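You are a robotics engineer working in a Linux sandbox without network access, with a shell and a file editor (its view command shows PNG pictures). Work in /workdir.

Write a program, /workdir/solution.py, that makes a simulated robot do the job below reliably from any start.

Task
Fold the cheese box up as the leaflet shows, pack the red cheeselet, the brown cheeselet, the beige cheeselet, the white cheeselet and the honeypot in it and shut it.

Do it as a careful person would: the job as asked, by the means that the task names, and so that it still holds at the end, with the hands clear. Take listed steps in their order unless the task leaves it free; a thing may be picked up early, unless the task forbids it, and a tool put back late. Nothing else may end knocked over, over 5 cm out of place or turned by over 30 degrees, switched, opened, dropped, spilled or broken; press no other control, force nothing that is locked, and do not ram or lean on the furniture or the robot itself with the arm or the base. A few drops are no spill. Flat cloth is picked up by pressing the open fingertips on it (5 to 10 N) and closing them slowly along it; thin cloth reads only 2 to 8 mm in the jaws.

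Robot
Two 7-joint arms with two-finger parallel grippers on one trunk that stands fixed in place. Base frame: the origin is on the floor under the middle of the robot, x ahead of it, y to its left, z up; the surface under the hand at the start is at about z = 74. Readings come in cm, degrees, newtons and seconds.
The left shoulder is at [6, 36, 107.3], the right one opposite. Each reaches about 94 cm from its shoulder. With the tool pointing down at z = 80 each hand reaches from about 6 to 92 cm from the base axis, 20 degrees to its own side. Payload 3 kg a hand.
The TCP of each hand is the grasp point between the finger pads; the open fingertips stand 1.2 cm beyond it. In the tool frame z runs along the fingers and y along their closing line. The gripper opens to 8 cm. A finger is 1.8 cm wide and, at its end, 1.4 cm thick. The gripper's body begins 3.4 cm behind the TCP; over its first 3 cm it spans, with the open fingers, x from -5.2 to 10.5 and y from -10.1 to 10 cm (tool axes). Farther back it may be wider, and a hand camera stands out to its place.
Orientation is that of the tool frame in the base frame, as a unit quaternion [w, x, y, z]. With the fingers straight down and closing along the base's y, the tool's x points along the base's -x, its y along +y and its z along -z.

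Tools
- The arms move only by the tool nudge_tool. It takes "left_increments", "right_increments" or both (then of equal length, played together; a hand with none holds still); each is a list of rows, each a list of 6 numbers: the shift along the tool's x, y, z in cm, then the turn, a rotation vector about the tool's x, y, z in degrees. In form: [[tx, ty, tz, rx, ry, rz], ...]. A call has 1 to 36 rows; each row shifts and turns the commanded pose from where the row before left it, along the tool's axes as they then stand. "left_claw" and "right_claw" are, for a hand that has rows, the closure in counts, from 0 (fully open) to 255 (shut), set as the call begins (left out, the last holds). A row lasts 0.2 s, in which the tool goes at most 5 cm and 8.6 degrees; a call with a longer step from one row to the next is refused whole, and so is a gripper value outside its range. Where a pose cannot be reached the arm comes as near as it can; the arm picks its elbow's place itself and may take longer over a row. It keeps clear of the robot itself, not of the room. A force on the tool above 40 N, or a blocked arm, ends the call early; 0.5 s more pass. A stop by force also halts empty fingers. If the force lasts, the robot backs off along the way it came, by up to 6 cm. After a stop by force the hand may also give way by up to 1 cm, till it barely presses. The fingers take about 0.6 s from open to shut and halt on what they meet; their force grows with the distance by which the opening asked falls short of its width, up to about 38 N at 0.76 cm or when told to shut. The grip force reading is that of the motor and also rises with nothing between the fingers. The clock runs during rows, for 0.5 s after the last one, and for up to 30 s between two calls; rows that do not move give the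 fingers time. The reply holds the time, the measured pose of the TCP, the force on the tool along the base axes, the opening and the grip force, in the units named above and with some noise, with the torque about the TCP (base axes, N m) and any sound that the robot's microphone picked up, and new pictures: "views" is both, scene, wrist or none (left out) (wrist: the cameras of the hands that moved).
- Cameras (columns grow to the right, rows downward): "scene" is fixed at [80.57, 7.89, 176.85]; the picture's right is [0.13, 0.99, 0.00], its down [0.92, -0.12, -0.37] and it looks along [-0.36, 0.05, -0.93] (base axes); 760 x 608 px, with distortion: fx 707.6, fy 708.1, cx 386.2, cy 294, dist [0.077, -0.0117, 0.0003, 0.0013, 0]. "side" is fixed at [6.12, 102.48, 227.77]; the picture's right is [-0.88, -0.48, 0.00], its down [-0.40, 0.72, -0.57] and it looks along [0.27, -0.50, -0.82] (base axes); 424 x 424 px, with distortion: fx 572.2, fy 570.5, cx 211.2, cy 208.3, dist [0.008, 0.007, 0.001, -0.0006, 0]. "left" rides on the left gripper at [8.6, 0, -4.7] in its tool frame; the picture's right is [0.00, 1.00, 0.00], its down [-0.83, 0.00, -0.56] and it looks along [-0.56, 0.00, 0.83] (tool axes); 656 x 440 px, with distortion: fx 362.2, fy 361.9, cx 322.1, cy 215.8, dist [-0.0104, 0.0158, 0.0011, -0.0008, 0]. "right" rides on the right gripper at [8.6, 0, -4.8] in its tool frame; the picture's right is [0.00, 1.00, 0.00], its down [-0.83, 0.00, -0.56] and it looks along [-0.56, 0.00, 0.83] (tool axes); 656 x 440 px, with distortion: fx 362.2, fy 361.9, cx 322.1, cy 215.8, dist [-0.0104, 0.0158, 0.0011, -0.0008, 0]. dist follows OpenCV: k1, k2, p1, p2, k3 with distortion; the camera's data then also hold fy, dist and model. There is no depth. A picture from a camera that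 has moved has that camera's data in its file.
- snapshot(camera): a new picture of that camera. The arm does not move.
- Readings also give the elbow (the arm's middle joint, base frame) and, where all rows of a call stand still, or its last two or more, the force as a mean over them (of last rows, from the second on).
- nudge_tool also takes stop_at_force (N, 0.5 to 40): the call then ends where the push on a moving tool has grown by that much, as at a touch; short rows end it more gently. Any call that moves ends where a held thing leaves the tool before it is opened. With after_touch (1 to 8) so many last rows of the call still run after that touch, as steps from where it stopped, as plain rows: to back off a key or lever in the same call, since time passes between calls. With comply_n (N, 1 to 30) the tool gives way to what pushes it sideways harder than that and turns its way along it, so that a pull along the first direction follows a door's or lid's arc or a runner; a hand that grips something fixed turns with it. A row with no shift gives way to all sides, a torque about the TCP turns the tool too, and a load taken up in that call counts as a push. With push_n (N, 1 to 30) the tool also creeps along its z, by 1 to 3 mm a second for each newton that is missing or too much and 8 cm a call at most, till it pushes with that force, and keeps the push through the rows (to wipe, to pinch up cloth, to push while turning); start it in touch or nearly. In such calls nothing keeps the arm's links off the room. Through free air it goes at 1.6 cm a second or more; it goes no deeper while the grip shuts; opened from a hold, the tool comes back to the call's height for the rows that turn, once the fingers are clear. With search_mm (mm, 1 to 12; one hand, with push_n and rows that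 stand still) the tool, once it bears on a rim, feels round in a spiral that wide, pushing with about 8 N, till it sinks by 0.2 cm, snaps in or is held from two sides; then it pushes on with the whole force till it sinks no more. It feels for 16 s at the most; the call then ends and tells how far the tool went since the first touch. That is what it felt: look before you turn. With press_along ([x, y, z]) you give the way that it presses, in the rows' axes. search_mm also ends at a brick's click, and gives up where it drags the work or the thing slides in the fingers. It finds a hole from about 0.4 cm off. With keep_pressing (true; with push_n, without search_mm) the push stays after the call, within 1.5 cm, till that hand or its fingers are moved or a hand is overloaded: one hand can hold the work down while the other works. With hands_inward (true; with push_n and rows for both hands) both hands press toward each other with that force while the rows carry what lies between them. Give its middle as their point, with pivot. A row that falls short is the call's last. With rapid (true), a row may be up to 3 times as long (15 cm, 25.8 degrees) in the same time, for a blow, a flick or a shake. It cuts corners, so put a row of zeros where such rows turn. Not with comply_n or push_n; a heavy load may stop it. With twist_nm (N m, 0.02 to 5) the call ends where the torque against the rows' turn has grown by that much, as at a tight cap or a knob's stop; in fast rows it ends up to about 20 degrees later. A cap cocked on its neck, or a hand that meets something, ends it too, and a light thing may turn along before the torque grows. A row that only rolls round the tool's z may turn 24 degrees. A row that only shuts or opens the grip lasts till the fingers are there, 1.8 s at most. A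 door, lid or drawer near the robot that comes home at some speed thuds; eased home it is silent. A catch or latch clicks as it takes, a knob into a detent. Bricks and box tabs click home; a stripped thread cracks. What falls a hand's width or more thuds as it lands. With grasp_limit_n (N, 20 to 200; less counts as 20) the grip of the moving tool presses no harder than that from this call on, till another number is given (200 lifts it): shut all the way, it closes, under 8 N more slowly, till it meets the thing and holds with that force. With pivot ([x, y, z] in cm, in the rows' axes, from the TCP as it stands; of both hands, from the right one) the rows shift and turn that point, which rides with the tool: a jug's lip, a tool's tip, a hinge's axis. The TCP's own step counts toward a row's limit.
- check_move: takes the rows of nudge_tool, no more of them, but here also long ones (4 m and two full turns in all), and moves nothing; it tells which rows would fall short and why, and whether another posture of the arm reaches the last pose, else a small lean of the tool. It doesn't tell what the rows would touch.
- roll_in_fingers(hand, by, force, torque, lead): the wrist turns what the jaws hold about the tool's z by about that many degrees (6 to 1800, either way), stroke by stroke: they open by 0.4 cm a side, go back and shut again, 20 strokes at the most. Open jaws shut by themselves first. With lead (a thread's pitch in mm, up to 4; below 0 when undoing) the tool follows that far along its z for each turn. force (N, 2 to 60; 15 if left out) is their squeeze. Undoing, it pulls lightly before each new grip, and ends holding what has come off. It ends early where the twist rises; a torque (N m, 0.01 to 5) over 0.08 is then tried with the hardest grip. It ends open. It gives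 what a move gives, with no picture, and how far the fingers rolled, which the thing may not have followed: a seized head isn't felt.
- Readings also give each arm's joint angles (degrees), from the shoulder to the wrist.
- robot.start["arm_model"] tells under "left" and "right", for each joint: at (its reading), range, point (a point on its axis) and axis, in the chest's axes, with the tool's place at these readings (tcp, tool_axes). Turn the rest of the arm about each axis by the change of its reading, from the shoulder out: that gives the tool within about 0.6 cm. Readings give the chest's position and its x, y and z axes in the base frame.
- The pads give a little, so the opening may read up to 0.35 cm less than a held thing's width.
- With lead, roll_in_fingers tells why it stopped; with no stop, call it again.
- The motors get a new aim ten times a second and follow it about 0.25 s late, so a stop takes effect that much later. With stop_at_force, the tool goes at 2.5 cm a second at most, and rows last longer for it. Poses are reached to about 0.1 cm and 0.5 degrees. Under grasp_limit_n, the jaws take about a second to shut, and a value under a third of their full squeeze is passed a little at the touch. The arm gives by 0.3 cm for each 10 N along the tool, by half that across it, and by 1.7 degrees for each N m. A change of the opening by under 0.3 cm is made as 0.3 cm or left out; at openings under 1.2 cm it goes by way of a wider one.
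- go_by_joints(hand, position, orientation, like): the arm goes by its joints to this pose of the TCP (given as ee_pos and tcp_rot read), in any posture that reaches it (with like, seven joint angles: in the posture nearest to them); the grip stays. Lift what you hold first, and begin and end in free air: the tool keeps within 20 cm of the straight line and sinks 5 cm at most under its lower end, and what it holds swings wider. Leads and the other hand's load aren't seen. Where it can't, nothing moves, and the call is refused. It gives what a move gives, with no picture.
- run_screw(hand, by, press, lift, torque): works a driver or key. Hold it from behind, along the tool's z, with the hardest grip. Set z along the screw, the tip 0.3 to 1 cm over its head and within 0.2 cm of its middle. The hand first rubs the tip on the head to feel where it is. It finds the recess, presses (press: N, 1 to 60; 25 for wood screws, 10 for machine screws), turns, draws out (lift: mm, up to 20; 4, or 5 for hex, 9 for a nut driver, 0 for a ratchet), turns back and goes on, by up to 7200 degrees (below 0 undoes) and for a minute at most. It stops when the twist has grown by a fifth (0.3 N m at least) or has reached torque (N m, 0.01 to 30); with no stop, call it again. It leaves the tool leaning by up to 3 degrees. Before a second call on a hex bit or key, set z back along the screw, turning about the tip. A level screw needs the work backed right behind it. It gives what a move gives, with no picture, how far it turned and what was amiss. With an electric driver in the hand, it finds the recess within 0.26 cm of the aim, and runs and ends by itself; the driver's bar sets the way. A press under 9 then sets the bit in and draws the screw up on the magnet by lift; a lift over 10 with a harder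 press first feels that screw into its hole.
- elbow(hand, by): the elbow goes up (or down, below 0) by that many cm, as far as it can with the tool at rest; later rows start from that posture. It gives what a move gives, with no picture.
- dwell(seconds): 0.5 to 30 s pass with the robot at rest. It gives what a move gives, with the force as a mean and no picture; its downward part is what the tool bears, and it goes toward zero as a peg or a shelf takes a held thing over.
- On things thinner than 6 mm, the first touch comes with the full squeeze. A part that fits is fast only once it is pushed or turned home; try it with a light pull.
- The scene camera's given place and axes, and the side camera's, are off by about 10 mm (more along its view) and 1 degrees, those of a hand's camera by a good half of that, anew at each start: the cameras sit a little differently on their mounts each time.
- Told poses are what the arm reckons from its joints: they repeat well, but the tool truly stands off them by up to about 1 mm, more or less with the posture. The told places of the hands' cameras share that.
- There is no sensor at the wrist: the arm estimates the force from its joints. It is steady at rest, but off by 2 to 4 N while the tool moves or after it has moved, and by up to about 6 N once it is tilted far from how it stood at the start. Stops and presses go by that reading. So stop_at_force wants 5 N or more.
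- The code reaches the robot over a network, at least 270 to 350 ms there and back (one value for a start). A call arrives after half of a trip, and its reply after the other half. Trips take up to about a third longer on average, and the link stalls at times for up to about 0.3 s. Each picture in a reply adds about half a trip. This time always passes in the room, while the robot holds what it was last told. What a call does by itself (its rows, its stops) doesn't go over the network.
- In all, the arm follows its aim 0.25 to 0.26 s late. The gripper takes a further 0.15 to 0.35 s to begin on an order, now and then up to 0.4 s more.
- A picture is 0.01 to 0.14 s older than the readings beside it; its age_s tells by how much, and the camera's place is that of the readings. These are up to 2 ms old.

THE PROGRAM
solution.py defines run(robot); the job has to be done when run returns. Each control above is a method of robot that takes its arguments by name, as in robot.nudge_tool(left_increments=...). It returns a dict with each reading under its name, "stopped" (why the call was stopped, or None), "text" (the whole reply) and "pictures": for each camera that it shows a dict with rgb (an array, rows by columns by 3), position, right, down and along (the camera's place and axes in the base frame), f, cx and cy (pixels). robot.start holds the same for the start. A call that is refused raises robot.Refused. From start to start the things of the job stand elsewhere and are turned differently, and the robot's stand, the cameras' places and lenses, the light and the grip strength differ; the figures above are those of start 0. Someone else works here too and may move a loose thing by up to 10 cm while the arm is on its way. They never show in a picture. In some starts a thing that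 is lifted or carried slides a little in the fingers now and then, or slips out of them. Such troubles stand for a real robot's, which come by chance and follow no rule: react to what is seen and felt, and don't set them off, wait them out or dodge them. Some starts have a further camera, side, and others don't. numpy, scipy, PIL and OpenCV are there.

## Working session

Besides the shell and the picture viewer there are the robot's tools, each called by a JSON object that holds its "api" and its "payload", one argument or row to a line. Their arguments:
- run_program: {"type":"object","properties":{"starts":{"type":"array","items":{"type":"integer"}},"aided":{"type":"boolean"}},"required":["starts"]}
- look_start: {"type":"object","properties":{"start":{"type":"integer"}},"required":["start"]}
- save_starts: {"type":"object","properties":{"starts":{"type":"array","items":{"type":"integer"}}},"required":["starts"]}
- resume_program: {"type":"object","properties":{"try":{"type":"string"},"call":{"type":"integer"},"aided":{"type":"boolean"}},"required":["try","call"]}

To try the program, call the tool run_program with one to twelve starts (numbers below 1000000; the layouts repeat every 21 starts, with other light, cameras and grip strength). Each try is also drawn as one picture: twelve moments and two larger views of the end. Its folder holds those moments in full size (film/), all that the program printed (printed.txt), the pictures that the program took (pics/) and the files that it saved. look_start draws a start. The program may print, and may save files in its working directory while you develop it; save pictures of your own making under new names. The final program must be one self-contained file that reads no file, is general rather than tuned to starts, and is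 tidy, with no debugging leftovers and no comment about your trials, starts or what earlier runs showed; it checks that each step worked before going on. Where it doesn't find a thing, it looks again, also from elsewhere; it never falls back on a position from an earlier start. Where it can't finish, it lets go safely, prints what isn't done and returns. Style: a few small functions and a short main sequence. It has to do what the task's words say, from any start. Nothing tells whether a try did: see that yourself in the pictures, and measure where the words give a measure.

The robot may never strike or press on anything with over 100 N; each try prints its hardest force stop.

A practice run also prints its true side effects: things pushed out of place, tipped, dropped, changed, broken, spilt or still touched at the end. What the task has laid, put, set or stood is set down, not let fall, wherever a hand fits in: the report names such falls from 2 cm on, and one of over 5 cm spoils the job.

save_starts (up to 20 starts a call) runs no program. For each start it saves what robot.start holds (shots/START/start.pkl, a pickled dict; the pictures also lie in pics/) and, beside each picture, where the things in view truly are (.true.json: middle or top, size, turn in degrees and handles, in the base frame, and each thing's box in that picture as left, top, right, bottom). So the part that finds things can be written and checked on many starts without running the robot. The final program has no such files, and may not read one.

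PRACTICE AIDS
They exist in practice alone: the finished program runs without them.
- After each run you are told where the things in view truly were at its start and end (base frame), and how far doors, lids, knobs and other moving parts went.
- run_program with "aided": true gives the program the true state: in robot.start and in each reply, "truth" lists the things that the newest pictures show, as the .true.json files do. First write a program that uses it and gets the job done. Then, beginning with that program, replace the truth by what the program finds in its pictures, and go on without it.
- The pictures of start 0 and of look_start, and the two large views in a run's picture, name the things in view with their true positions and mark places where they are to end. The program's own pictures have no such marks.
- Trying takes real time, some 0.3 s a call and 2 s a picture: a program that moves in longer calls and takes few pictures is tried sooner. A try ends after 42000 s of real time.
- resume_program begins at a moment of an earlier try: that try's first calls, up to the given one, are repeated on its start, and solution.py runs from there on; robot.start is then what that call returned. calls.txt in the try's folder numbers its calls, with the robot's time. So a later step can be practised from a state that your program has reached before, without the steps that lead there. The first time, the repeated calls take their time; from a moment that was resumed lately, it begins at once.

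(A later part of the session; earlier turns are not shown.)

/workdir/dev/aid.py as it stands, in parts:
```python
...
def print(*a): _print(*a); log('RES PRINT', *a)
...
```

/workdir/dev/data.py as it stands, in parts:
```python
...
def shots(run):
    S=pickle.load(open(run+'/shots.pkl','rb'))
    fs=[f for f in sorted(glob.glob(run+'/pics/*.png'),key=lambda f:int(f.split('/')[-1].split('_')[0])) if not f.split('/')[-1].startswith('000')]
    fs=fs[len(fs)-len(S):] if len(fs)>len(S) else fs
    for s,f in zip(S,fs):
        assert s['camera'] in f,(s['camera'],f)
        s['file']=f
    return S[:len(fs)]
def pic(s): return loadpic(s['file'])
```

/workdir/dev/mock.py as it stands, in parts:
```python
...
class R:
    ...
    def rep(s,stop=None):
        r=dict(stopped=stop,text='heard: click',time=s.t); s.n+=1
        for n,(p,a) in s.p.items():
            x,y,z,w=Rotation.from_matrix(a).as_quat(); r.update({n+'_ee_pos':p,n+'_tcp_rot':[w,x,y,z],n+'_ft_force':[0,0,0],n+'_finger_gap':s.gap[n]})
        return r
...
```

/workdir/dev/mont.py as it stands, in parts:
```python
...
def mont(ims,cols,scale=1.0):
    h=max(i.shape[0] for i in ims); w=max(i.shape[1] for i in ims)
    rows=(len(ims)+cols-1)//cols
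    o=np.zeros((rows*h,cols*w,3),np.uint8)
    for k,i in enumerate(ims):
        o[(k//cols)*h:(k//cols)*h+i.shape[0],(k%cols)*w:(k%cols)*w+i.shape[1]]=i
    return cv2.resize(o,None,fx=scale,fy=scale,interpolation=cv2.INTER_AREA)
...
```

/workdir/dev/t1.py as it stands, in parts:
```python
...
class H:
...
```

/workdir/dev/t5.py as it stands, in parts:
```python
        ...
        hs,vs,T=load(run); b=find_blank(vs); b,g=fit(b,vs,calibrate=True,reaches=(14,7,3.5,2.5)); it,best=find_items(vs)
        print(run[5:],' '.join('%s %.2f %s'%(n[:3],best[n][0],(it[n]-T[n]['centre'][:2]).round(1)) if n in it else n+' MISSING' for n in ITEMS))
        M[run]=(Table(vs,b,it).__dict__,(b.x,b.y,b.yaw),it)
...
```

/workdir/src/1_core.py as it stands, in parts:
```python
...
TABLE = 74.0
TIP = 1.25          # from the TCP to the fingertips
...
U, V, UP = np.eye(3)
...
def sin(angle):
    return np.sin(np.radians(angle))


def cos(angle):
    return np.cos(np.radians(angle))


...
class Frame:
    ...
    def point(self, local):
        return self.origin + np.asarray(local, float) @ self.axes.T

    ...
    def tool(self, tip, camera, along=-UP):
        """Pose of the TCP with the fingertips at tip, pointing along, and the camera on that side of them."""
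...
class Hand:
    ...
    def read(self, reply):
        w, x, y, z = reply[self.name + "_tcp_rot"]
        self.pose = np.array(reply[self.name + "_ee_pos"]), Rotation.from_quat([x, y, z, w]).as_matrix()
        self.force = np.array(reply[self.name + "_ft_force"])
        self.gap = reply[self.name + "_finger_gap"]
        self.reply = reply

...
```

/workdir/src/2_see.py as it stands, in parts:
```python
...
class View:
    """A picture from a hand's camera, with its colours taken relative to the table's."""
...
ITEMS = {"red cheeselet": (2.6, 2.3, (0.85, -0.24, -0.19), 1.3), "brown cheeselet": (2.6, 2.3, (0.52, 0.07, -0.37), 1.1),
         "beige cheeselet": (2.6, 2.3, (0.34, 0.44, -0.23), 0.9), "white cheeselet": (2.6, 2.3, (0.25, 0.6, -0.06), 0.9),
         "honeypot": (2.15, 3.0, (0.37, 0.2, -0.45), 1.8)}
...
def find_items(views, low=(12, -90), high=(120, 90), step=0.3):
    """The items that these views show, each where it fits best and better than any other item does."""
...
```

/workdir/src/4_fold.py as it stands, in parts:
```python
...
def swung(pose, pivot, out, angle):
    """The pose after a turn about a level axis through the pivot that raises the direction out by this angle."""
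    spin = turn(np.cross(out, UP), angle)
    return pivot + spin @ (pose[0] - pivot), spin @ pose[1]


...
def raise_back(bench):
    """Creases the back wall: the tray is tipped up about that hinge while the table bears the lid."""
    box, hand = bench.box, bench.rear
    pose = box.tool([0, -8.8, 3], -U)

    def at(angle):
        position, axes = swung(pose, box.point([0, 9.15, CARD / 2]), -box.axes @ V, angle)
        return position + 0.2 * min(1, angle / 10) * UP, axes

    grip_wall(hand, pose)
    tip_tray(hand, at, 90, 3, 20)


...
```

```bash
cd /workdir; ls dev; cat dev/build dev/aid.py dev/mock.py dev/r dev/l dev/mm dev/data.py dev/t1.py
```

```text
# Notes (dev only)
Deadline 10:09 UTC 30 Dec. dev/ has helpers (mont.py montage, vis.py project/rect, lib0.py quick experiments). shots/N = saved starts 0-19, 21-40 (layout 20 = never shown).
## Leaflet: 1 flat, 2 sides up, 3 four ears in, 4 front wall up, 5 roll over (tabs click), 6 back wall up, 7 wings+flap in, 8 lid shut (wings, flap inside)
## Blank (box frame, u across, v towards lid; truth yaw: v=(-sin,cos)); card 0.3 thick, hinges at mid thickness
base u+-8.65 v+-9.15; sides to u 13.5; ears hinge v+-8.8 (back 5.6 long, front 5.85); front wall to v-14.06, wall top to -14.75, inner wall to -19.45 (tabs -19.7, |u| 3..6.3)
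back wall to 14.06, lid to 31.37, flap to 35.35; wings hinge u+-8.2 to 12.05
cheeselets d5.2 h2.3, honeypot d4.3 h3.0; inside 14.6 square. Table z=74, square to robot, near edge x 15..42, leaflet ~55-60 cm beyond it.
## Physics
TCP z at touch: table +1.25, card +1.49. Crease: rest ~ 0.6*(max-13deg); 0.43 Ncm/deg for 17 cm crease.
a.png
aid.py
arm.py
b.png
build
c2
cl
core.py
data.py
dbg.py
e2
ev
exp.py
exp_full.py
fold.py
guard.py
l
lg
lib0.py
m
m0.png
m12.png
m18.png
m6.png
maps.pkl
mk
mm
mock.py
mont.py
proto_065.py
r
rs
t1.py
t2.py
t3.py
t4.py
t5.py
t6.py
t7.py
top.py
tr
v.png
vis.py
x.py
x_drag.py
x_survey.py
#!/usr/bin/env python3
# dev/build [aid|truth] [try call] [extra.py]
import sys,glob,pickle,zlib,base64,py_compile,os
os.chdir('/workdir')
a=sys.argv[1:]
s=''.join(open(f).read() for f in sorted(glob.glob('src/[1-9]*.py')))
if a:
    s+=open('dev/aid.py').read()+'USE_TRUTH[0] = %s\n'%(a[0]=='truth')
    extra=[x for x in a if x.endswith('.py')]; a=[x for x in a if not x.endswith('.py')]
    if len(a)>1:
        S=pickle.load(open(glob.glob('runs/%s*'%a[1])[0]+'/states.pkl','rb')); n=int(a[2])
        s+='import zlib, base64\nRESUME = pickle.loads(zlib.decompress(base64.b64decode(%r)))\n'%base64.b64encode(zlib.compress(pickle.dumps(dict(S[n],n=n,table=S['table']))))
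    for x in extra: s+=open(x).read()
open('solution.py','w').write(s); py_compile.compile('solution.py',doraise=True)


# ---- development wrapper (not part of the final program) ----
import pickle, re, time as _time
np.set_printoptions(precision=2, suppress=True, linewidth=200)
LOG = open('log.txt', 'w', buffering=1)
def log(*a): LOG.write(' '.join(map(str, a)) + '\n')
FR = [ROOM]
LAST = [None]
SHOTS = []
def odd(r): return [l for l in r['text'].split('\n') if not l.startswith(('time','left_','right_','chest','stops so far','left joints','right joints','stopped','STOP','taken','truth','picture')) and l.strip() and 'pics/' not in l and not (r['stopped'] and r['stopped'][:30] in l)] or ''
_play = Hand.play
def play(self, rows, gap=None, **o):
    aim = self.aim
    ok = _play(self, rows, gap, **o)
    fr = FR[0]; ax = fr.axes
    log('#%d t%.0f' % (self.robot.n, self.reply['time']), self.name[0].upper(), len(rows), 'tip', fr.local(self.tip()), 'err', (self.pose[0]-aim[0])@ax, 'r%.1f' % np.degrees(Rotation.from_matrix(self.pose[1].T@aim[1]).magnitude()), 'F', (self.force@ax).round(1), 'g%.2f/%.0f' % (self.gap, self.reply[self.name+'_grasp_force']), 'q', np.array(self.reply[self.name+'_joint angles']).round().astype(int), 'oF', (np.array(self.reply[self.other.name+'_ft_force'])@ax).round(1), ('STOP '+self.reply['stopped'][:110] if self.reply['stopped'] else ''), odd(self.reply))
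    return ok
Hand.play = play
_BOXES = [(-3,3,-10.1,10.1,-10.5,-3.4),(-5.2,10.5,-2.6,2.6,-9,-3.4),(-5.5,5.5,-5.5,5.5,-25,-10.5)]
_P = np.array([[x,y,z] for c in _BOXES for x in np.linspace(c[0],c[1],5) for y in np.linspace(c[2],c[3],7) for z in np.linspace(c[4],c[5],4)])
def _clearance(a, b):
    best = 99
    for (p1,r1),(p2,r2) in ((a,b),(b,a)):
        Q = (_P@r1.T+p1-p2)@r2
        for c in _BOXES:
            lo, hi = np.array(c[0::2]), np.array(c[1::2])
            best = min(best, np.linalg.norm(np.maximum(0, np.maximum(lo-Q, Q-hi)), axis=1).min())
    return best
_rows = Hand.rows
def rows(self, poses, step):
    other = self.other.pose; prev = self.aim; m = 99
    for q in poses:
        if min(np.linalg.norm(q[0]-other[0]), np.linalg.norm(prev[0]-other[0])) < 35:
            n = int(np.linalg.norm(q[0]-prev[0])/2.5)+1
            m = min([m]+[_clearance((prev[0]+(q[0]-prev[0])*(i+1)/n, q[1]), other) for i in range(n)])
        prev = q
    if m < 1.5: log('RES CLEARANCE %.1f' % m, self.name, FR[0].local(poses[-1][0]))
    return _rows(self, poses, step)
Hand.rows = rows
TRUTH = {}
class Counted:
    def __init__(self, r, n=0): self.r, self.n, self.start, self.Refused, self.tag = r, n, r.start, r.Refused, ''
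    def __getattr__(self, k):
        f = getattr(self.r, k)
        def g(*a, **o):
            self.n += 1
            r = f(*a, **o)
            if k == 'snapshot':
                for t in r.get('truth', []): TRUTH[t['name']] = t
                SHOTS.append(dict(n=self.n, tag=self.tag, camera=o['camera'], truth=r.get('truth'), reply={k: v for k, v in r.items() if k not in ('pictures', 'truth')}))
                pickle.dump(SHOTS, open('shots.pkl', 'wb'))
            if k != 'nudge_tool' and k != 'check_move' and (odd(r) or r['stopped']): log('#%d' % self.n, k, r['stopped'], str(odd(r))[:200])
            return r
        return g
_view = Bench.view
def view(self, hand):
    v = _view(self, hand); SHOTS[-1].update(tool=hand.pose, gap=hand.gap, mount=hand.mount.copy()); pickle.dump(SHOTS, open('shots.pkl', 'wb')); return v
Bench.view = view
def errors(bench):
    b, t = bench.box, TRUTH.get('cheese box')
    if t: log('RES box', np.array([b.x, b.y, b.yaw]), 'err', np.array([b.x-t['centre'][0], b.y-t['centre'][1], (b.yaw-t['yaw']+180) % 360-180]), ' '.join('%s%s' % (n[:3], (p-TRUTH[n]['centre'][:2]).round(1)) for n, p in bench.items.items() if n in TRUTH))
def tname(key, hand):
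    if isinstance(key, str): return 'cheese box ' + dict(front='front wall', top='wall top', inner='inner wall', back='back wall', lid='lid', flap='lid flap')[key]
    lr = 'right' if key[1] * hand > 0 else 'left'
    return 'cheese box %s %s' % (lr, dict(side='side', wing='lid wing', ear=('back' if key[-1] > 0 else 'front') + ' ear')[key[0]])
def short(k): return k[:2].upper() if isinstance(k, str) else k[0][0] + ''.join('+' if x > 0 else '-' for x in k[1:])
def true_box(hand, old):
    t = TRUTH['cheese box']
    return Box(*t['centre'][:2], t['yaw'], hand, {k: TRUTH[tname(k, hand)]['now'] if k != 'base' and tname(k, hand) in TRUTH else old.angle[k] for k in PANELS})
STATES = {}
USE_TRUTH = [True]
_look = Bench.look
def look(self, hinges=()):
    self.robot.tag = (self.robot.n, list(hinges))
    before = (self.box.x, self.box.y, self.box.yaw, self.box.hand, self.box.angle)
    for n in [n for n in TRUTH if n.startswith('cheese box ')]: del TRUTH[n]
    if USE_TRUTH[0]:
        views = [self.view(h) for h in self.hands]
        t = true_box(self.box.hand, self.box)
        self.box, good = fit(t, views, reaches=(4, 2.5))
        if misplacement(self.box, t) > 0.4: log('RES fit off', misplacement(self.box, t)); self.box = t
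        self.items.update({n: np.array(TRUTH[n]['centre'][:2]) for n in ITEMS if n in TRUTH})
    else:
        _look(self, hinges)
    b = self.box
    if 'cheese box' in TRUTH:
        t = true_box(b.hand, b)
        log('RES look #%d t%.0f' % (self.robot.n, max(h.reply['time'] for h in self.hands)), np.array([b.x, b.y, b.yaw]).round(1), 'err', np.array([b.x-t.x, b.y-t.y, (b.yaw-t.yaw+180) % 360-180]).round(1), 'tilt%s' % TRUTH['cheese box']['tilt'] if TRUTH['cheese box']['tilt'] else '',
            ' '.join('%s%s%.0f%s' % (short(k), '=' if k != 'base' and tname(k, b.hand) in TRUTH else '~', t.angle[k], '(%+.0f)' % (b.angle[k]-t.angle[k]) if abs(b.angle[k]-t.angle[k]) > 2 else '') for k in PANELS if abs(t.angle[k]-before[4][k]) > 2 or abs(b.angle[k]-t.angle[k]) > 4 or k in hinges),
            ' '.join('%s%s' % (n[:3], (p-TRUTH[n]['centre'][:2]).round(1)) for n, p in self.items.items() if n in TRUTH and np.linalg.norm(p-TRUTH[n]['centre'][:2]) > 1))
    else:
        log('RES look #%d t%.0f' % (self.robot.n, max(h.reply['time'] for h in self.hands)), np.array([b.x, b.y, b.yaw]).round(1), ' '.join('%s=%.0f' % (short(k), b.angle[k]) for k in PANELS if abs(b.angle[k]-before[4][k]) > 2 or k in hinges))
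    FR[0] = b
    for s in SHOTS[-2:]: s['before'] = before
    pickle.dump(SHOTS, open('shots.pkl', 'wb'))
    STATES[self.robot.n] = dict(box=(b.x, b.y, b.yaw, b.hand, b.angle), goal=(self.goal.x, self.goal.y, self.goal.yaw, self.goal.hand), items=dict(self.items), mounts=[h.mount for h in self.hands])
    STATES['table'] = self.table.__dict__
    pickle.dump(STATES, open('states.pkl', 'wb'))
Bench.look = look
_print = print
def print(*a): _print(*a); log('RES PRINT', *a)
EXPECT = dict(start_side=lambda s: {('side', s): 19.5}, raise_side=lambda s, g, w: {('side', s): 86 if w else 62, ('ear', s, 1): -13 if w else 0}, turn_ear=lambda s, e, g=140, *a: {('ear', s, e): 75 if g == 140 else 97},
              start_front=lambda: {'front': 26}, roll_front=lambda: {'front': 90, 'top': 87, 'inner': 92, ('side', 1): 89, ('side', -1): 89, ('ear', 1, -1): 90, ('ear', -1, -1): 90},
              start_wing=lambda s: {('wing', s): 22}, raise_wing=lambda s, g, w: {('wing', s): 88 if w else 62}, pinch_ear=lambda s: {('ear', s, 1): 47}, raise_back=lambda: {'back': 34}, bend_flap=lambda: {'flap': 51},
              shut_lid=lambda: dict(back=88, lid=87, flap=90), press_lid=lambda: dict(back=90, lid=90))
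def _named(f):
    def g(*a, **o):
        log('RES >', f.__name__, *[x for x in a[1:] if isinstance(x, (int, str))]); f(*a, **o)
        if USE_TRUTH[0] and f.__name__ in EXPECT: a[0].box = a[0].box.changed(angle=EXPECT[f.__name__](*a[1:]))
    g.__name__ = f.__name__
    return g
for _n in 'pinch_ear set_aside push_blank start_side raise_side turn_ear start_front roll_front start_wing raise_wing raise_back bend_flap pack shut_lid press_lid'.split(): globals()[_n] = _named(globals()[_n])
_run = run
RESUME = None
def run(robot):
    robot = Counted(robot, RESUME['n'] if RESUME else 0); robot.tag = 'survey'
    if RESUME:
        def survey(self):
            self.box, self.goal, self.items = Box(*RESUME['box']), Box(*RESUME['goal']), RESUME['items']
            for h, m in zip(self.hands, RESUME['mounts']): h.mount = m
            self.table = Table.__new__(Table); self.table.__dict__ = RESUME['table']
            self.rear, self.front = self.hands[::self.box.hand]; FR[0] = self.box
        Bench.survey = survey
        if max(RESUME['box'][4].values()) > 10: globals()['lay_out'] = lambda bench: None
    try: _run(robot)
    except Exception:
        import traceback
        for l in traceback.format_exc().split('\n')[-12:]:
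            if l.strip(' ~^'): log('RES CRASH', l[:160])
    log('RES END call', robot.n)
def TR(bench, hand, tag, keys=None):
    r = bench.robot.r.snapshot(camera=hand.name); bench.robot.n += 1
    T = {t['name']: t for t in r['truth']}; b = T.get('cheese box', {})
    SHOTS.append(dict(n=bench.robot.n, tag='TR', camera=hand.name, truth=r['truth']))
    log('RES T', tag, 'tip', FR[0].local(hand.tip()), 'F', (hand.force @ FR[0].axes).round(0), 'box', FR[0].local(b['centre']).round(1) if b else '', ' '.join('%s=%.0f' % (short(k), T[tname(k, bench.box.hand)]['now']) for k in PANELS if k != 'base' and tname(k, bench.box.hand) in T and abs(T[tname(k, bench.box.hand)]['now']) > 1.5))
# dry run of the motion code against a purely kinematic robot: finds Python errors and refused rows
exec(open('dev/t1.py').read().split("class H")[0]+open('src/4_fold.py').read()+open('src/5_main.py').read())
class R:
    class Refused(Exception): pass
    def __init__(s): s.p={n:ROOM.tool([52,33*k,30],k*V) for n,k in(('left',1),('right',-1))}; s.gap=dict(left=8,right=8); s.n=s.t=0; s.thick=1; s.start=s.rep()
    def rep(s,stop=None):
        r=dict(stopped=stop,text='heard: click',time=s.t); s.n+=1
        for n,(p,a) in s.p.items():
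            x,y,z,w=Rotation.from_matrix(a).as_quat(); r.update({n+'_ee_pos':p,n+'_tcp_rot':[w,x,y,z],n+'_ft_force':[0,0,0],n+'_finger_gap':s.gap[n]})
        return r
    def nudge_tool(s,**o):
        for n in s.p:
            rows=o.get(n+'_increments')
            if rows is None: continue
            assert 0<len(rows)<=36
            if n+'_claw' in o: s.gap[n]=max(8-o[n+'_claw']*8/255,s.thick); assert 0<=o[n+'_claw']<=255
            p,a=s.p[n]
            for r in rows:
                assert np.linalg.norm(r[:3])<5 and np.linalg.norm(r[3:])<8.6,r
                p=p+a@r[:3]; a=a@turn(r[3:],1); s.t+=0.2
            s.p[n]=p,a
        return s.rep("touch" if sys._getframe(3).f_lineno!=-1 and not (sys._getframe(3).f_code.co_name=="touch_table" and len(rows)<12) and sys._getframe(2).f_code.co_name=='feel' and s.thick<2 else None)
    def dwell(s,seconds): s.t+=seconds; return s.rep()
    def go_by_joints(s,**o): return s.rep()
td,b,it=list(pickle.load(open('dev/maps.pkl','rb')).values())[5]
for yaw in (0,180):
    r=R(); B=Bench(r); B.table=Table.__new__(Table); B.table.__dict__=td; B.box=Box(50,0,yaw); B.items=dict(it); choose_place(B)
    B.view=lambda h:None; find_items=lambda *a,**o:(dict(B.items),)
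    for f,a,ang in [(start_side,(-1,),{('side',-1):20}),(start_side,(1,),{('side',1):20}),(raise_side,(1,160,5),{}),(turn_ear,(1,1),{}),(start_front,(),{'front':26}),(roll_front,(),{}),(start_wing,(1,),{('wing',1):22}),(raise_wing,(1,165,3),{}),(pinch_ear,(1,),{}),(raise_back,(),{'back':34}),(bend_flap,(),{'flap':51}),(shut_lid,(),{}),(press_lid,(),{}),(pack,('red cheeselet',),{}),(pack,('white cheeselet',),{})]:
        r.thick=5.1 if f is pack else 1
        f(B,*a); B.go_home(); B.box=B.box.changed(angle=ang)
    B.let_go(); print(r.n,r.t)
#!/bin/bash
# dev/r run-glob [width]: result lines
for d in /workdir/runs/$1*; do echo "== $(basename $d)"; grep -E "^RES|limit|heard|out of reach" $d/log.txt | grep -v CLEARANCE | sed -E 's/^RES //; s/  +/ /g; s/\[ /[/g; s/ q \[[^]]*\]//' | tr '\n' '@' | sed -E 's/@look/ | /g' | tr '@' '\n' | cut -c1-${2:-170}; grep -A12 Traceback $d/printed.txt | tail -6; done
#!/bin/bash
# dev/l run first last [width]: the moves between two calls
awk -v a=$2 -v b=$3 '/^#/{n=substr($1,2)+0; if(n>=a&&n<=b)print}' /workdir/runs/$1*/log.txt | sed -E 's/  +/ /g; s/\[ /[/g; s/ \]/]/g; s/ q \[[^]]*\]//; s/STOP stopped in row ([0-9]+)[^:]*: the force on the tool changed.*/TOUCH\1/; s/STOP stopped in row ([0-9]+)[^:]*: the force on the tool pas.*/LIMIT\1/; s/ tip//' | cut -c1-${4:-130}
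#!/usr/bin/env python3
# dev/mm cols scale file-globs...
import sys,glob,cv2
sys.path.insert(0,'/workdir/dev')
from mont import mont
fs=[f for g in sys.argv[3:] for f in sorted(glob.glob(g))]
ims=[cv2.imread(f) for f in fs]
for i,n in zip(ims,fs): cv2.putText(i,n.replace('runs/','').replace('pics/',''),(5,20),0,0.6,(0,255,255),2)
cv2.imwrite('/workdir/dev/v.png',mont(ims,int(sys.argv[1]),float(sys.argv[2])))
import sys,glob,pickle,json,cv2,numpy as np
sys.path.insert(0,'/workdir/dev')
from vis import loadpic
from mont import mont
def shots(run):
    S=pickle.load(open(run+'/shots.pkl','rb'))
    fs=[f for f in sorted(glob.glob(run+'/pics/*.png'),key=lambda f:int(f.split('/')[-1].split('_')[0])) if not f.split('/')[-1].startswith('000')]
    fs=fs[len(fs)-len(S):] if len(fs)>len(S) else fs
    for s,f in zip(S,fs):
        assert s['camera'] in f,(s['camera'],f)
        s['file']=f
    return S[:len(fs)]
def pic(s): return loadpic(s['file'])
import sys,time; sys.path.insert(0,'dev')
from data import *
exec(open('src/1_core.py').read()+open('src/2_see.py').read()+open('src/3_carry.py').read())
np.set_printoptions(precision=2,suppress=True,linewidth=200)
class H:
    def __init__(s,n): s.name=n; s.mount=np.zeros(6); s.side=1 if n=='left' else -1; s.shoulder=SHOULDER*[1,s.side]
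def load(run,tags=None):
    S=shots(run); hs={n:H(n) for n in ('left','right')}; vs=[]; T={}
    for s in S:
        if tags and s['tag'] not in tags: continue
        h=hs[s['camera']]
        tool=s.get('tool') or (ROOM.tool([40,30*h.side,46],-U) if s['tag']=='A' else ROOM.tool([52,33*h.side,30],h.side*V))
        vs.append(View(h,pic(s),tool,s.get('gap',8)))
        for t in s['truth']: T[t['name']]=t
    return hs,vs,T
def draw(v,box,reach=2.5):
    im=v.picture['rgb'][:,:,::-1].copy(); im[np.isnan(v.warmth)]//=2
    f,p,a,free=v.outline(box,reach); q,_=v.rims(box.rims())
    for k in np.where(free)[0]: cv2.circle(im,tuple(np.int32(q[k]*16)),10,(0,255,0) if f[k] else (0,0,255),-1,cv2.LINE_AA,4)
    return im
if __name__=='__main__':
    ims=[]
    for run in sorted(glob.glob('runs/06[67]_*')):
        hs,vs,T=load(run); t=time.time()
        b=find_blank(vs); t1=time.time()
        b2,g=fit(b,vs,calibrate=True,reaches=(14,7,3.5,2.5))
        tb=T['cheese box']
        print(run[5:],np.array([b.x,b.y,b.yaw]),'err',np.array([b2.x-tb['centre'][0],b2.y-tb['centre'][1],(b2.yaw-tb['yaw']+180)%360-180]),'%.2f'%g,hs['left'].mount,hs['right'].mount,'%.1f %.1f'%(t1-t,time.time()-t1))
        if run[-2:] in('t1','19'): ims+=[draw(v,b2) for v in vs]
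    cv2.imwrite('dev/v.png',mont(ims,4,0.75))
```

```bash
cd /workdir; cat dev/x.py; python3 - <<'E'
import re
s=open('src/4_fold.py').read()
s=s.replace("""    pose = box.tool([0, -8.8, 3], -U)

    def at(angle):
        position, axes = swung(pose, box.point([0, 9.15""","""    pose = box.tool([0, -8.8, 3], -U, -sin(16) * U - cos(16) * UP)

    def at(angle):
        position, axes = swung(pose, box.point([0, 9.15""")
open('src/4_fold.py','w').write(s)
s=open('dev/mock.py').read()
s=s.replace("""        return s.rep("touch" if sys._getframe(3).f_lineno!=-1 and not (sys._getframe(3).f_code.co_name=="touch_table" and len(rows)<12) and sys._getframe(2).f_code.co_name=='feel' and s.thick<2 else None)""","""        f=sys._getframe(2)
        return s.rep("touch" if f.f_code.co_name=='feel' and s.thick<2 and not (f.f_back.f_code.co_name=="touch_table" and f.f_locals['step']>0.1) else None)""")
open('dev/mock.py','w').write(s)
E
python3 dev/mock.py; dev/r 074 150
```

```text
def run(robot):
    robot = Counted(robot); bench = Bench(robot); bench.go_home()
    NAT = [-10.9, -3.9, 0.1, 137.7, 0.0, 46.3, -10.9]
    for hand in bench.hands[:1]:
        for x0, nat, lean in ((47, 0, 15), (47, 1, 0), (47, 1, 15), (57, 0, 15), (57, 1, 0), (57, 1, 15)):
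            box = FR[0] = Box(x0, -4, 0)
            pose = box.tool([0, -8.8, 3], -U, -sin(lean) * U - cos(lean) * UP)
            out = []
            try:
                if nat: hand.repose(ROOM.tool([52, 33, 30], -U), NAT)
                hand.reach(pose, 9, gap=0)
                for top in (0, 30, 60, 75, 90):
                    hand.move(*[swung(pose, box.point([0, 9.15, CARD / 2]), -V, a) for a in span(max(0, top - (30 if top < 70 else 15)), top, 3)])
                    q = np.array(hand.reply['left_joint angles']).round().astype(int)
                    out.append('%d:%s' % (top, q if top in (0, 90) else q[4:6]))
                out.append('E%s' % np.array(hand.reply['left_elbow']).round())
                hand.move(*[swung(pose, box.point([0, 9.15, CARD / 2]), -V, a) for a in span(90, 0, 6)])
            except Failed as e: out.append(str(e))
            log('RES', x0, nat, lean, *out)
            hand.go_home()
    log('RES', [(j['range']) for j in robot.start['arm_model']['left']['joints']] if 'joints' in robot.start['arm_model']['left'] else robot.start['arm_model']['left'].keys())
318 487.5999999999827
318 486.9999999999827
== 074_start0
> set_aside red cheeselet |  #30 t58 [51.2 13.1 36.8] err [-0. 0. -0.2] 
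> set_aside white cheeselet |  #48 t89 [51.2 13.1 36.8] err [-0. -0. -0.2] 
> set_aside honeypot
PRINT To push the blank to its place: the fingers missed the honeypot. |  #62 t114 [51.2 13.1 36.8] err [-0. 0. -0.2] 
> set_aside honeypot |  #80 t146 [51.2 13.1 36.8] err [-0. 0. -0.2] 
> push_blank |  #91 t171 [41.4 8.3 18.8] err [-0.1 0.1 -0.2] 
> push_blank |  #101 t192 [44.3 9.3 19.2] err [-0. 0.1 0.2] 
> push_blank |  #111 t213 [41. 8.7 10.9] err [-0. 0.1 -0.1] 
> push_blank |  #121 t235 [40.4 -3.8 0.6] err [-0. 0.1 -0.4] 
> push_blank
#123 t243 L 11 tip [-15.66 7.25 0.02] err [0.02 0.25 0.52] r0.2 F [0.2 0.3 -0.6] g1.01/1 oF [2.1 0.6 0.9] STOP stopped in row 9 (left hand): the force
> start_side -1 |  #154 t332 [46.5 -4.5 -2.6] err [-0. -0. -0.6] s-~20 
> start_side 1
#161 t352 R 8 tip [-15.46 -7.07 0.01] err [-0.15 -0.07 0.51] r0.2 F [2. 1.3 1.5] g0.02/0 oF [-0.3 0.3 1. ] STOP stopped in row 7 (right hand): the for
PRINT To fold the panel ('side', 1): the fingers did not meet the card's edge. |  #175 t376 [47.8 -4. 1.4] err [0. -0.1 -0.6] s+~-0 
> start_side 1 |  #198 t442 [47.9 -3.8 1. ] err [0. -0. -0.] s+~20 
> raise_side 1 125 0 |  #215 t482 [47.4 -3.8 2.8] err [-0. -0.1 -0.2] s+~62 
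> raise_side 1 160 15 |  #233 t539 [47. -3.8 3.7] err [-0.2 -0.1 -0.3] s+~86 e+-=-13 
> raise_side -1 125 0 |  #250 t580 [48.2 -3.9 0.3] err [-0.3 -0.1 0.3] s-~62 
> raise_side -1 160 15 |  #268 t637 [48.6 -4. -0.5] err [-0.1 -0.2 -0.5] s-~86 e--=-15 
> turn_ear -1 1 |  #285 t677 [53.2 -4.1 3.1] err [-0.1 0.1 0.1] LI=0 e-+~75 
> turn_ear 1 1 |  #302 t716 [51.4 -4.5 -0.2] err [0. 0.1 -0.2] e++~75 
> turn_ear 1 -1 |  #319 t754 [51.5 -4.5 -0. ] err [0.1 0.1 -0. ] e+-=76 
> turn_ear -1 -1 |  #336 t791 [51.7 -4.4 0.6] err [0. 0.1 -0.4] e--=77 
> start_front |  #358 t841 [51.7 -4.3 0.7] err [-0. 0.1 -0.3] FR=21 
> roll_front
#386 t910 R 17 tip [0.01 -8.71 5.32] err [0.01 0.09 0.82] r0.3 F [1.4 0.4 4.7] g0.00/27 oF [0.1 0.9 0.2] STOP stopped in row 16 (right hand): the forc
> turn_ear -1 1 165 5 |  #414 t973 [51.7 -4.2 1. ] err [-0.1 0.1 0. ] e-+~97 
> turn_ear 1 1 165 5 |  #432 t1017 [51.7 -4.2 1.1] err [-0.1 0.1 0.1] e++~97 
> start_wing 1 |  #455 t1086 [51.8 -4.2 1.2] err [-0. 0. 0.2] w+=23 
> start_wing -1
#464 t1108 R 34 tip [3.5 -8.78 5.55] err [8.61 0.02 -6.91] r45.4 F [2.4 2.5 2.7] g0.96/38 oF [-2.4 0.8 3.7] STOP stopped in row 9 (left hand): the for
PRINT To fold the panel ('wing', -1): the right hand fell short (stopped in row 9 (left hand): the force on the tool passed its limit at 40 N (the rea
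> start_wing -1 |  #503 t1209 [52. -4. 0.5] err [-0. 0. 0.5] w-=21 
> raise_wing 1 |  #521 t1258 [52.2 -3.9 2.3] err [-0.1 0.1 0.3] w+=88 
> raise_wing -1 |  #539 t1308 [52.1 -3.9 0.8] err [-0. 0.1 -0.2] w-=90 
> raise_back
#543 t1324 L 31 tip [-1.74 8.44 21.91] err [-1.71 -3.58 3.84] r10.9 F [1.9 4.1 6.8] g2.35/38 oF [1.2 3.1 1.1] STOP stopped in row 31 (left hand): the 
PRINT To fold the panel back: the left hand fell short (out of reach). |  #553 t1346 [52. -5.5 0.6] err [-0.1 0.1 -0.4] TO=75 IN=104 BA~-0 LI=8 w-=83 
> raise_back
PRINT To fold the panel back: the left hand fell short (out of reach). |  #567 t1386 [51.7 -5.8 0.4] err [-0.1 0. 0.4] FR=52 TO=52 IN=67 BA~-0 e--=87 
> raise_back
PRINT To fold the panel back: the left hand fell short (stopped in row 4 (left hand): the force on the tool changed by as much as was asked; the comma
PRINT Stopped: could not fold the panel back. Not done: fold the lid, pack the box, shut the box.
END call 578
== 074_start17
> set_aside brown cheeselet |  #30 t59 [66.1 8.6 164.4] err [0. -0.1 0.4] 
> set_aside white cheeselet |  #48 t87 [66.1 8.6 164.4] err [0. -0.1 0.4] 
> push_blank |  #59 t114 [55.8 7.9 -167.3] err [0. -0.1 -0.3] 
> push_blank |  #69 t136 [52.4 7.3 180. ] err [0.1 -0.1 -0. ] 
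> push_blank |  #79 t153 [52.3 3.8 179.1] err [0.1 -0.1 0.1] 
> start_side -1 |  #102 t222 [52. 3.9 179.1] err [0. -0.1 0.1] s-~20 
> start_side 1 |  #125 t288 [52.2 4. 178.8] err [0.1 -0. -0.2] s+~20 
> raise_side 1 125 0 |  #142 t326 [51.7 4.1 177.4] err [0.1 0.1 0.4] s+~62 
> raise_side 1 160 15
PRINT To fold the panel ('side', 1): the right hand fell short (out of reach). |  #161 t366 [46.9 3.4 -175.3] err [0. 0.1 -0.3] s+~62 e+-=-3 e++=-4 
> raise_side 1 160 15 |  #179 t421 [46.9 3.4 -175.5] err [-0. 0.1 -0.5] s+~86 e+-=-18 e++=-18 
> raise_side -1 125 0 |  #196 t459 [47.7 3.5 -172.6] err [-0.3 0.1 0.4] s-~62 
> raise_side -1 160 15 |  #214 t514 [48.3 3.7 -171.9] err [0. 0.2 0.1] s-~86 e--=-13 
> turn_ear -1 1
PRINT To fold the panel ('ear', -1, 1): the left hand fell short (out of reach). |  #233 t556 [50.9 4.9 -177.1] err [0.1 -0.1 -0.1] LI=0 e-+~0 
> turn_ear -1 1 |  #250 t598 [51.8 5. -178.9] err [-0.2 -0.1 0.1] e-+~75 
> turn_ear 1 1 |  #267 t641 [49.5 5.4 -174.7] err [-0. -0.1 0.3] e++~75 
> turn_ear 1 -1 |  #284 t680 [49.6 5.4 -174.9] err [0.2 -0.1 0.1] e+-=76 
> turn_ear -1 -1 |  #301 t720 [49.6 5.3 -174.9] err [0.1 -0.1 0.1] e--=75 
> start_front
#308 t738 L 8 tip [0.01 -23.13 -0.02] err [0.01 0.05 0.48] r0.1 F [1.1 0.1 1.2] g3.30/0 oF [-0.1 0.6 0.1] STOP stopped in row 7 (left hand): the force
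PRINT To fold the panel front: the fingers did not meet the card's edge. |  #322 t766 [49.7 3.4 -174.9] err [0. -0.2 0.1] FR=0 
> start_front |  #344 t817 [49.8 3.3 -174.9] err [0.1 -0.1 0.1] FR=19 
> roll_front
#372 t887 L 17 tip [-0. -8.84 5.25] err [-0.01 -0.05 0.75] r0.4 F [1.3 -0.2 3.5] g0.00/18 oF [-0.5 -0. -0.4] STOP stopped in row 17 (left hand): the f
> turn_ear -1 1 165 5 |  #400 t951 [49.7 3.3 -175. ] err [0. -0.1 0. ] e-+~97 
> turn_ear 1 1 165 5 |  #418 t996 [49.7 3.3 -175. ] err [0. -0.1 0. ] e++~97 
> start_wing 1 |  #441 t1065 [49.8 3.2 -174.6] err [0.1 -0.1 0.4] w+=22 
> start_wing -1 |  #464 t1136 [49.4 3.1 -174.9] err [0. -0.1 0.1] w-=19 
> raise_wing 1
#475 t1171 L 6 tip [0.03 13.16 9.87] err [0.03 0.01 -14.13] r0.0 F [1.9 -0.4 -0.1] g7.97/0 oF [-0.5 -0. 0.7] ['left hand out of reach, approached as f
PRINT Stopped: the left hand fell short (out of reach). Not done: fold the lid, pack the box, shut the box.
#476 t1172 L 6 tip [0.02 13.16 9.86] err [-0.01 -0.01 -5.01] r0.0 F [3. 0.2 -0.2] g7.97/0 oF [-0.5 -0. 0.8] ['left hand out of reach, approached as fa
END call 478
== 074_start19
> set_aside honeypot |  #30 t62 [63.2 23.9 52.7] err [-0.2 -0.1 -0.3] 
> push_blank |  #41 t90 [51.3 14.7 25.5] err [-0.1 -0. -0.5] 
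> push_blank |  #52 t116 [54. -2.1 10.7] err [-0.2 -0. -0.3] 
> push_blank |  #62 t135 [55.3 -2.6 2.1] err [-0.2 0.1 0.1] 
> push_blank |  #72 t152 [55.1 -4.2 0.9] err [-0.2 0. -0.1] 
> start_side -1 |  #95 t222 [54.8 -4.4 1.1] err [-0.2 -0.2 0.1] s-~20 
> start_side 1
#102 t242 R 8 tip [-15.22 -6.92 -0.03] err [0.08 0.08 0.47] r0.3 F [-0.4 -0.6 0.9] g1.00/0 oF [-0.6 -0.4 1. ] STOP stopped in row 7 (right hand): the 
PRINT To fold the panel ('side', 1): the fingers did not meet the card's edge. |  #116 t265 [56.3 -3.8 4.2] err [-0.1 -0.2 0.2] s+~-0 
> start_side 1 |  #139 t332 [56.3 -3.7 3.8] err [-0.1 -0.2 -0.2] s+~20 
> raise_side 1 125 0 |  #156 t375 [55.8 -3.7 5.4] err [-0.1 -0.2 -0.6] s+~62 
> raise_side 1 160 15 |  #174 t433 [55.5 -3.7 5.9] err [-0.1 -0.2 -0.1] s+~86 e+-=-12 
> raise_side -1 125 0
fit off 0.4429916885654146 |  #191 t474 [56.5 -3.5 4. ] err [0. 0. 0.] s-~62 
> raise_side -1 160 15 |  #209 t532 [57.7 -3.9 0.5] err [-0.2 -0.1 0.5] s-~86 
> turn_ear -1 1 |  #226 t572 [59.3 -3.9 3.4] err [-0.3 0.1 0.4] LI=0 e-+~75 
> turn_ear 1 1 |  #243 t612 [56.6 -4.5 -1.6] err [-0.2 0.1 0.4] e++~75 
> turn_ear 1 -1 |  #260 t650 [56.8 -4.6 -1.3] err [-0. 0. 0.7] e+-=75 
> turn_ear -1 -1 |  #277 t688 [56.7 -4.6 -1.5] err [-0.1 0. 0.5] e--=74 
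> start_front |  #299 t740 [56.7 -4.3 -1.5] err [-0.1 -0. 0.5] FR=19 
> roll_front
#327 t811 R 17 tip [0. -8.72 5.31] err [-0. 0.08 0.81] r0.2 F [0.3 -2. 2.5] g0.00/32 oF [-0.9 -0.5 1. ] STOP stopped in row 17 (right hand): the force
> turn_ear -1 1 165 5 |  #355 t874 [56.6 -4.4 -1.2] err [-0.2 -0.1 -0.2] e-+~97 
> turn_ear 1 1 165 5 |  #373 t918 [56.6 -4.3 -1.2] err [-0.2 -0. -0.2] e++~97 
> start_wing 1 |  #396 t988 [56.7 -4.3 -1.7] err [-0.2 0. 0.3] w+=23 
> start_wing -1 |  #419 t1059 [56.6 -4.3 -1.4] err [-0.2 -0.1 -0.4] w-=22 
> raise_wing 1 |  #437 t1108 [56.9 -4.2 1.2] err [-0.2 -0. 0.2] w+=84 
> raise_wing -1 |  #455 t1158 [56.8 -4.4 -0.1] err [-0.1 -0.1 -0.1] w-=88 
> raise_back |  #470 t1217 [56.8 -4.6 0.2] err [-0.1 -0.2 0.2] BA~34 
> bend_flap |  #484 t1249 [57. -4.7 0.8] err [-0.1 -0. -0.2] FL=47 
> pack red cheeselet
> set_aside red cheeselet |  #502 t1284 [57. -4.7 0.8] err [-0.1 0. -0.2] 
> pack red cheeselet |  #523 t1329 [57. -4.5 0.8] err [-0.1 0.2 -0.2] 
> pack brown cheeselet
> set_aside brown cheeselet |  #541 t1362 [57. -4.7 0.8] err [-0.1 -0. -0.2] 
> pack brown cheeselet |  #562 t1407 [56.8 -5.1 0.8] err [-0.2 -0.1 -0.2] 
> pack beige cheeselet
PRINT To pack the beige cheeselet: the beige cheeselet is no longer where it was. |  #572 t1422 [56.8 -5.1 0.8] err [-0.2 -0.1 -0.2] 
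> pack beige cheeselet
PRINT To pack the beige cheeselet: the beige cheeselet is no longer where it was. |  #582 t1436 [56.8 -5.1 0.8] err [-0.2 -0.1 -0.2] 
> pack beige cheeselet
PRINT To pack the beige cheeselet: the beige cheeselet is no longer where it was. |  #592 t1451 [56.8 -5.1 0.8] err [-0.2 -0.1 -0.2] 
> pack beige cheeselet
PRINT To pack the beige cheeselet: the beige cheeselet is no longer where it was. |  #602 t1466 [56.8 -5.1 0.8] err [-0.2 -0.1 -0.2] 
> pack beige cheeselet
PRINT To pack the beige cheeselet: the beige cheeselet is no longer where it was. |  #612 t1481 [56.8 -5.1 0.8] err [-0.2 -0.1 -0.2] 
> pack beige cheeselet
PRINT To pack the beige cheeselet: the beige cheeselet is no longer where it was. |  #622 t1496 [56.8 -5.1 0.8] err [-0.2 -0.1 -0.2] 
PRINT Stopped: could not pack the beige cheeselet. Not done: pack the box, shut the box.
END call 622
```

```bash
cd /workdir; cat > dev/t8.py <<'E'
exec(open('dev/t1.py').read().split("if __name__")[0])
out=[]
for run in sorted(glob.glob('runs/07[1-4]_*')):
    try: S=shots(run)
    except Exception as e: print(run,e); continue
    for s in S:
        if 'tool' in s and s['tool'][0][2]<TABLE+20 : out.append((run,s))
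print(len(out))
ims=[]
for run,s in out:
    h=H(s['camera']); h.mount=s['mount']; v=View(h,pic(s),s['tool'],s['gap'])
    tip=s['tool'][0]+TIP*s['tool'][1][:,2]
    T={t['name']:np.array(t['centre']) for t in s['truth'] if t['name'] in ITEMS}
    if not T: continue
    name=min(T,key=lambda n:np.linalg.norm(T[n][:2]-tip[:2]))
    f,b=find_items([v],tip[:2]-16,tip[:2]+16,0.12)
    print(run[5:],s['n'],name[:5],T[name][:2],' '.join('%s %.2f %s'%(n[:3],b[n][0],(f[n]-T[n][:2]).round(1) if n in T else 'FALSE') for n in f))
    im=pic(s)['rgb'][:,:,::-1].copy(); cv2.putText(im,'%s %d'%(run[5:],s['n']),(5,20),0,0.6,(0,255,255),2); ims.append(im)
cv2.imwrite('dev/v.png',mont(ims[-20:],5,0.55))
E
python3 dev/t8.py
```

```text
20
071_start15 14 white [ 60.9 -23.9] whi 0.70 [-0.  -0.2]
071_start17 14 brown [39.3 17. ] bro 0.58 [0.1 0. ]
071_start17 32 white [ 55.8 -32.1] whi 0.76 [ 0.  -0.4]
074_start0 14 red c [65.5 31.3] red 0.61 [-0.1  0.3]
074_start0 32 white [ 49.5 -19.8] whi 0.73 [-0.1 -0.2]
074_start0 50 honey [ 64.  -20.4] bro 0.22 [ 28.4 -56.1] hon 0.42 [0.1 0.1]
074_start0 64 honey [ 65.4 -14.8] hon 0.38 [0.2 0. ]
074_start17 14 brown [39.3 17. ] bro 0.58 [0.1 0. ]
074_start17 32 white [ 55.8 -32.1] whi 0.75 [ 0.1 -0.4]
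074_start19 14 honey [55.3 -3.1] hon 0.33 [ 0.  -0.6]
074_start19 486 red c [92.7 29.7] red 0.68 [ 0.3 -0. ] whi 0.36 [19.  33.3]
074_start19 504 red c [78.6 29.9] red 0.60 [-0.1  0.2]
074_start19 525 brown [89.3 48.8] bro 0.64 [0.3 0.1]
074_start19 543 brown [78.6 41.9] bro 0.55 [-0.1  0.2]
074_start19 564 beige [76.5 51.3] hon 0.51 [21.2 88.3]
074_start19 574 beige [76.5 51.3] hon 0.51 [21.2 88.3]
074_start19 584 beige [76.5 51.3] hon 0.52 [21.2 88.3]
074_start19 594 beige [76.5 51.3] hon 0.51 [21.4 88.3]
074_start19 604 beige [76.5 51.3] hon 0.52 [21.2 88.3]
074_start19 614 beige [76.5 51.3] hon 0.51 [21.2 88.3]
```

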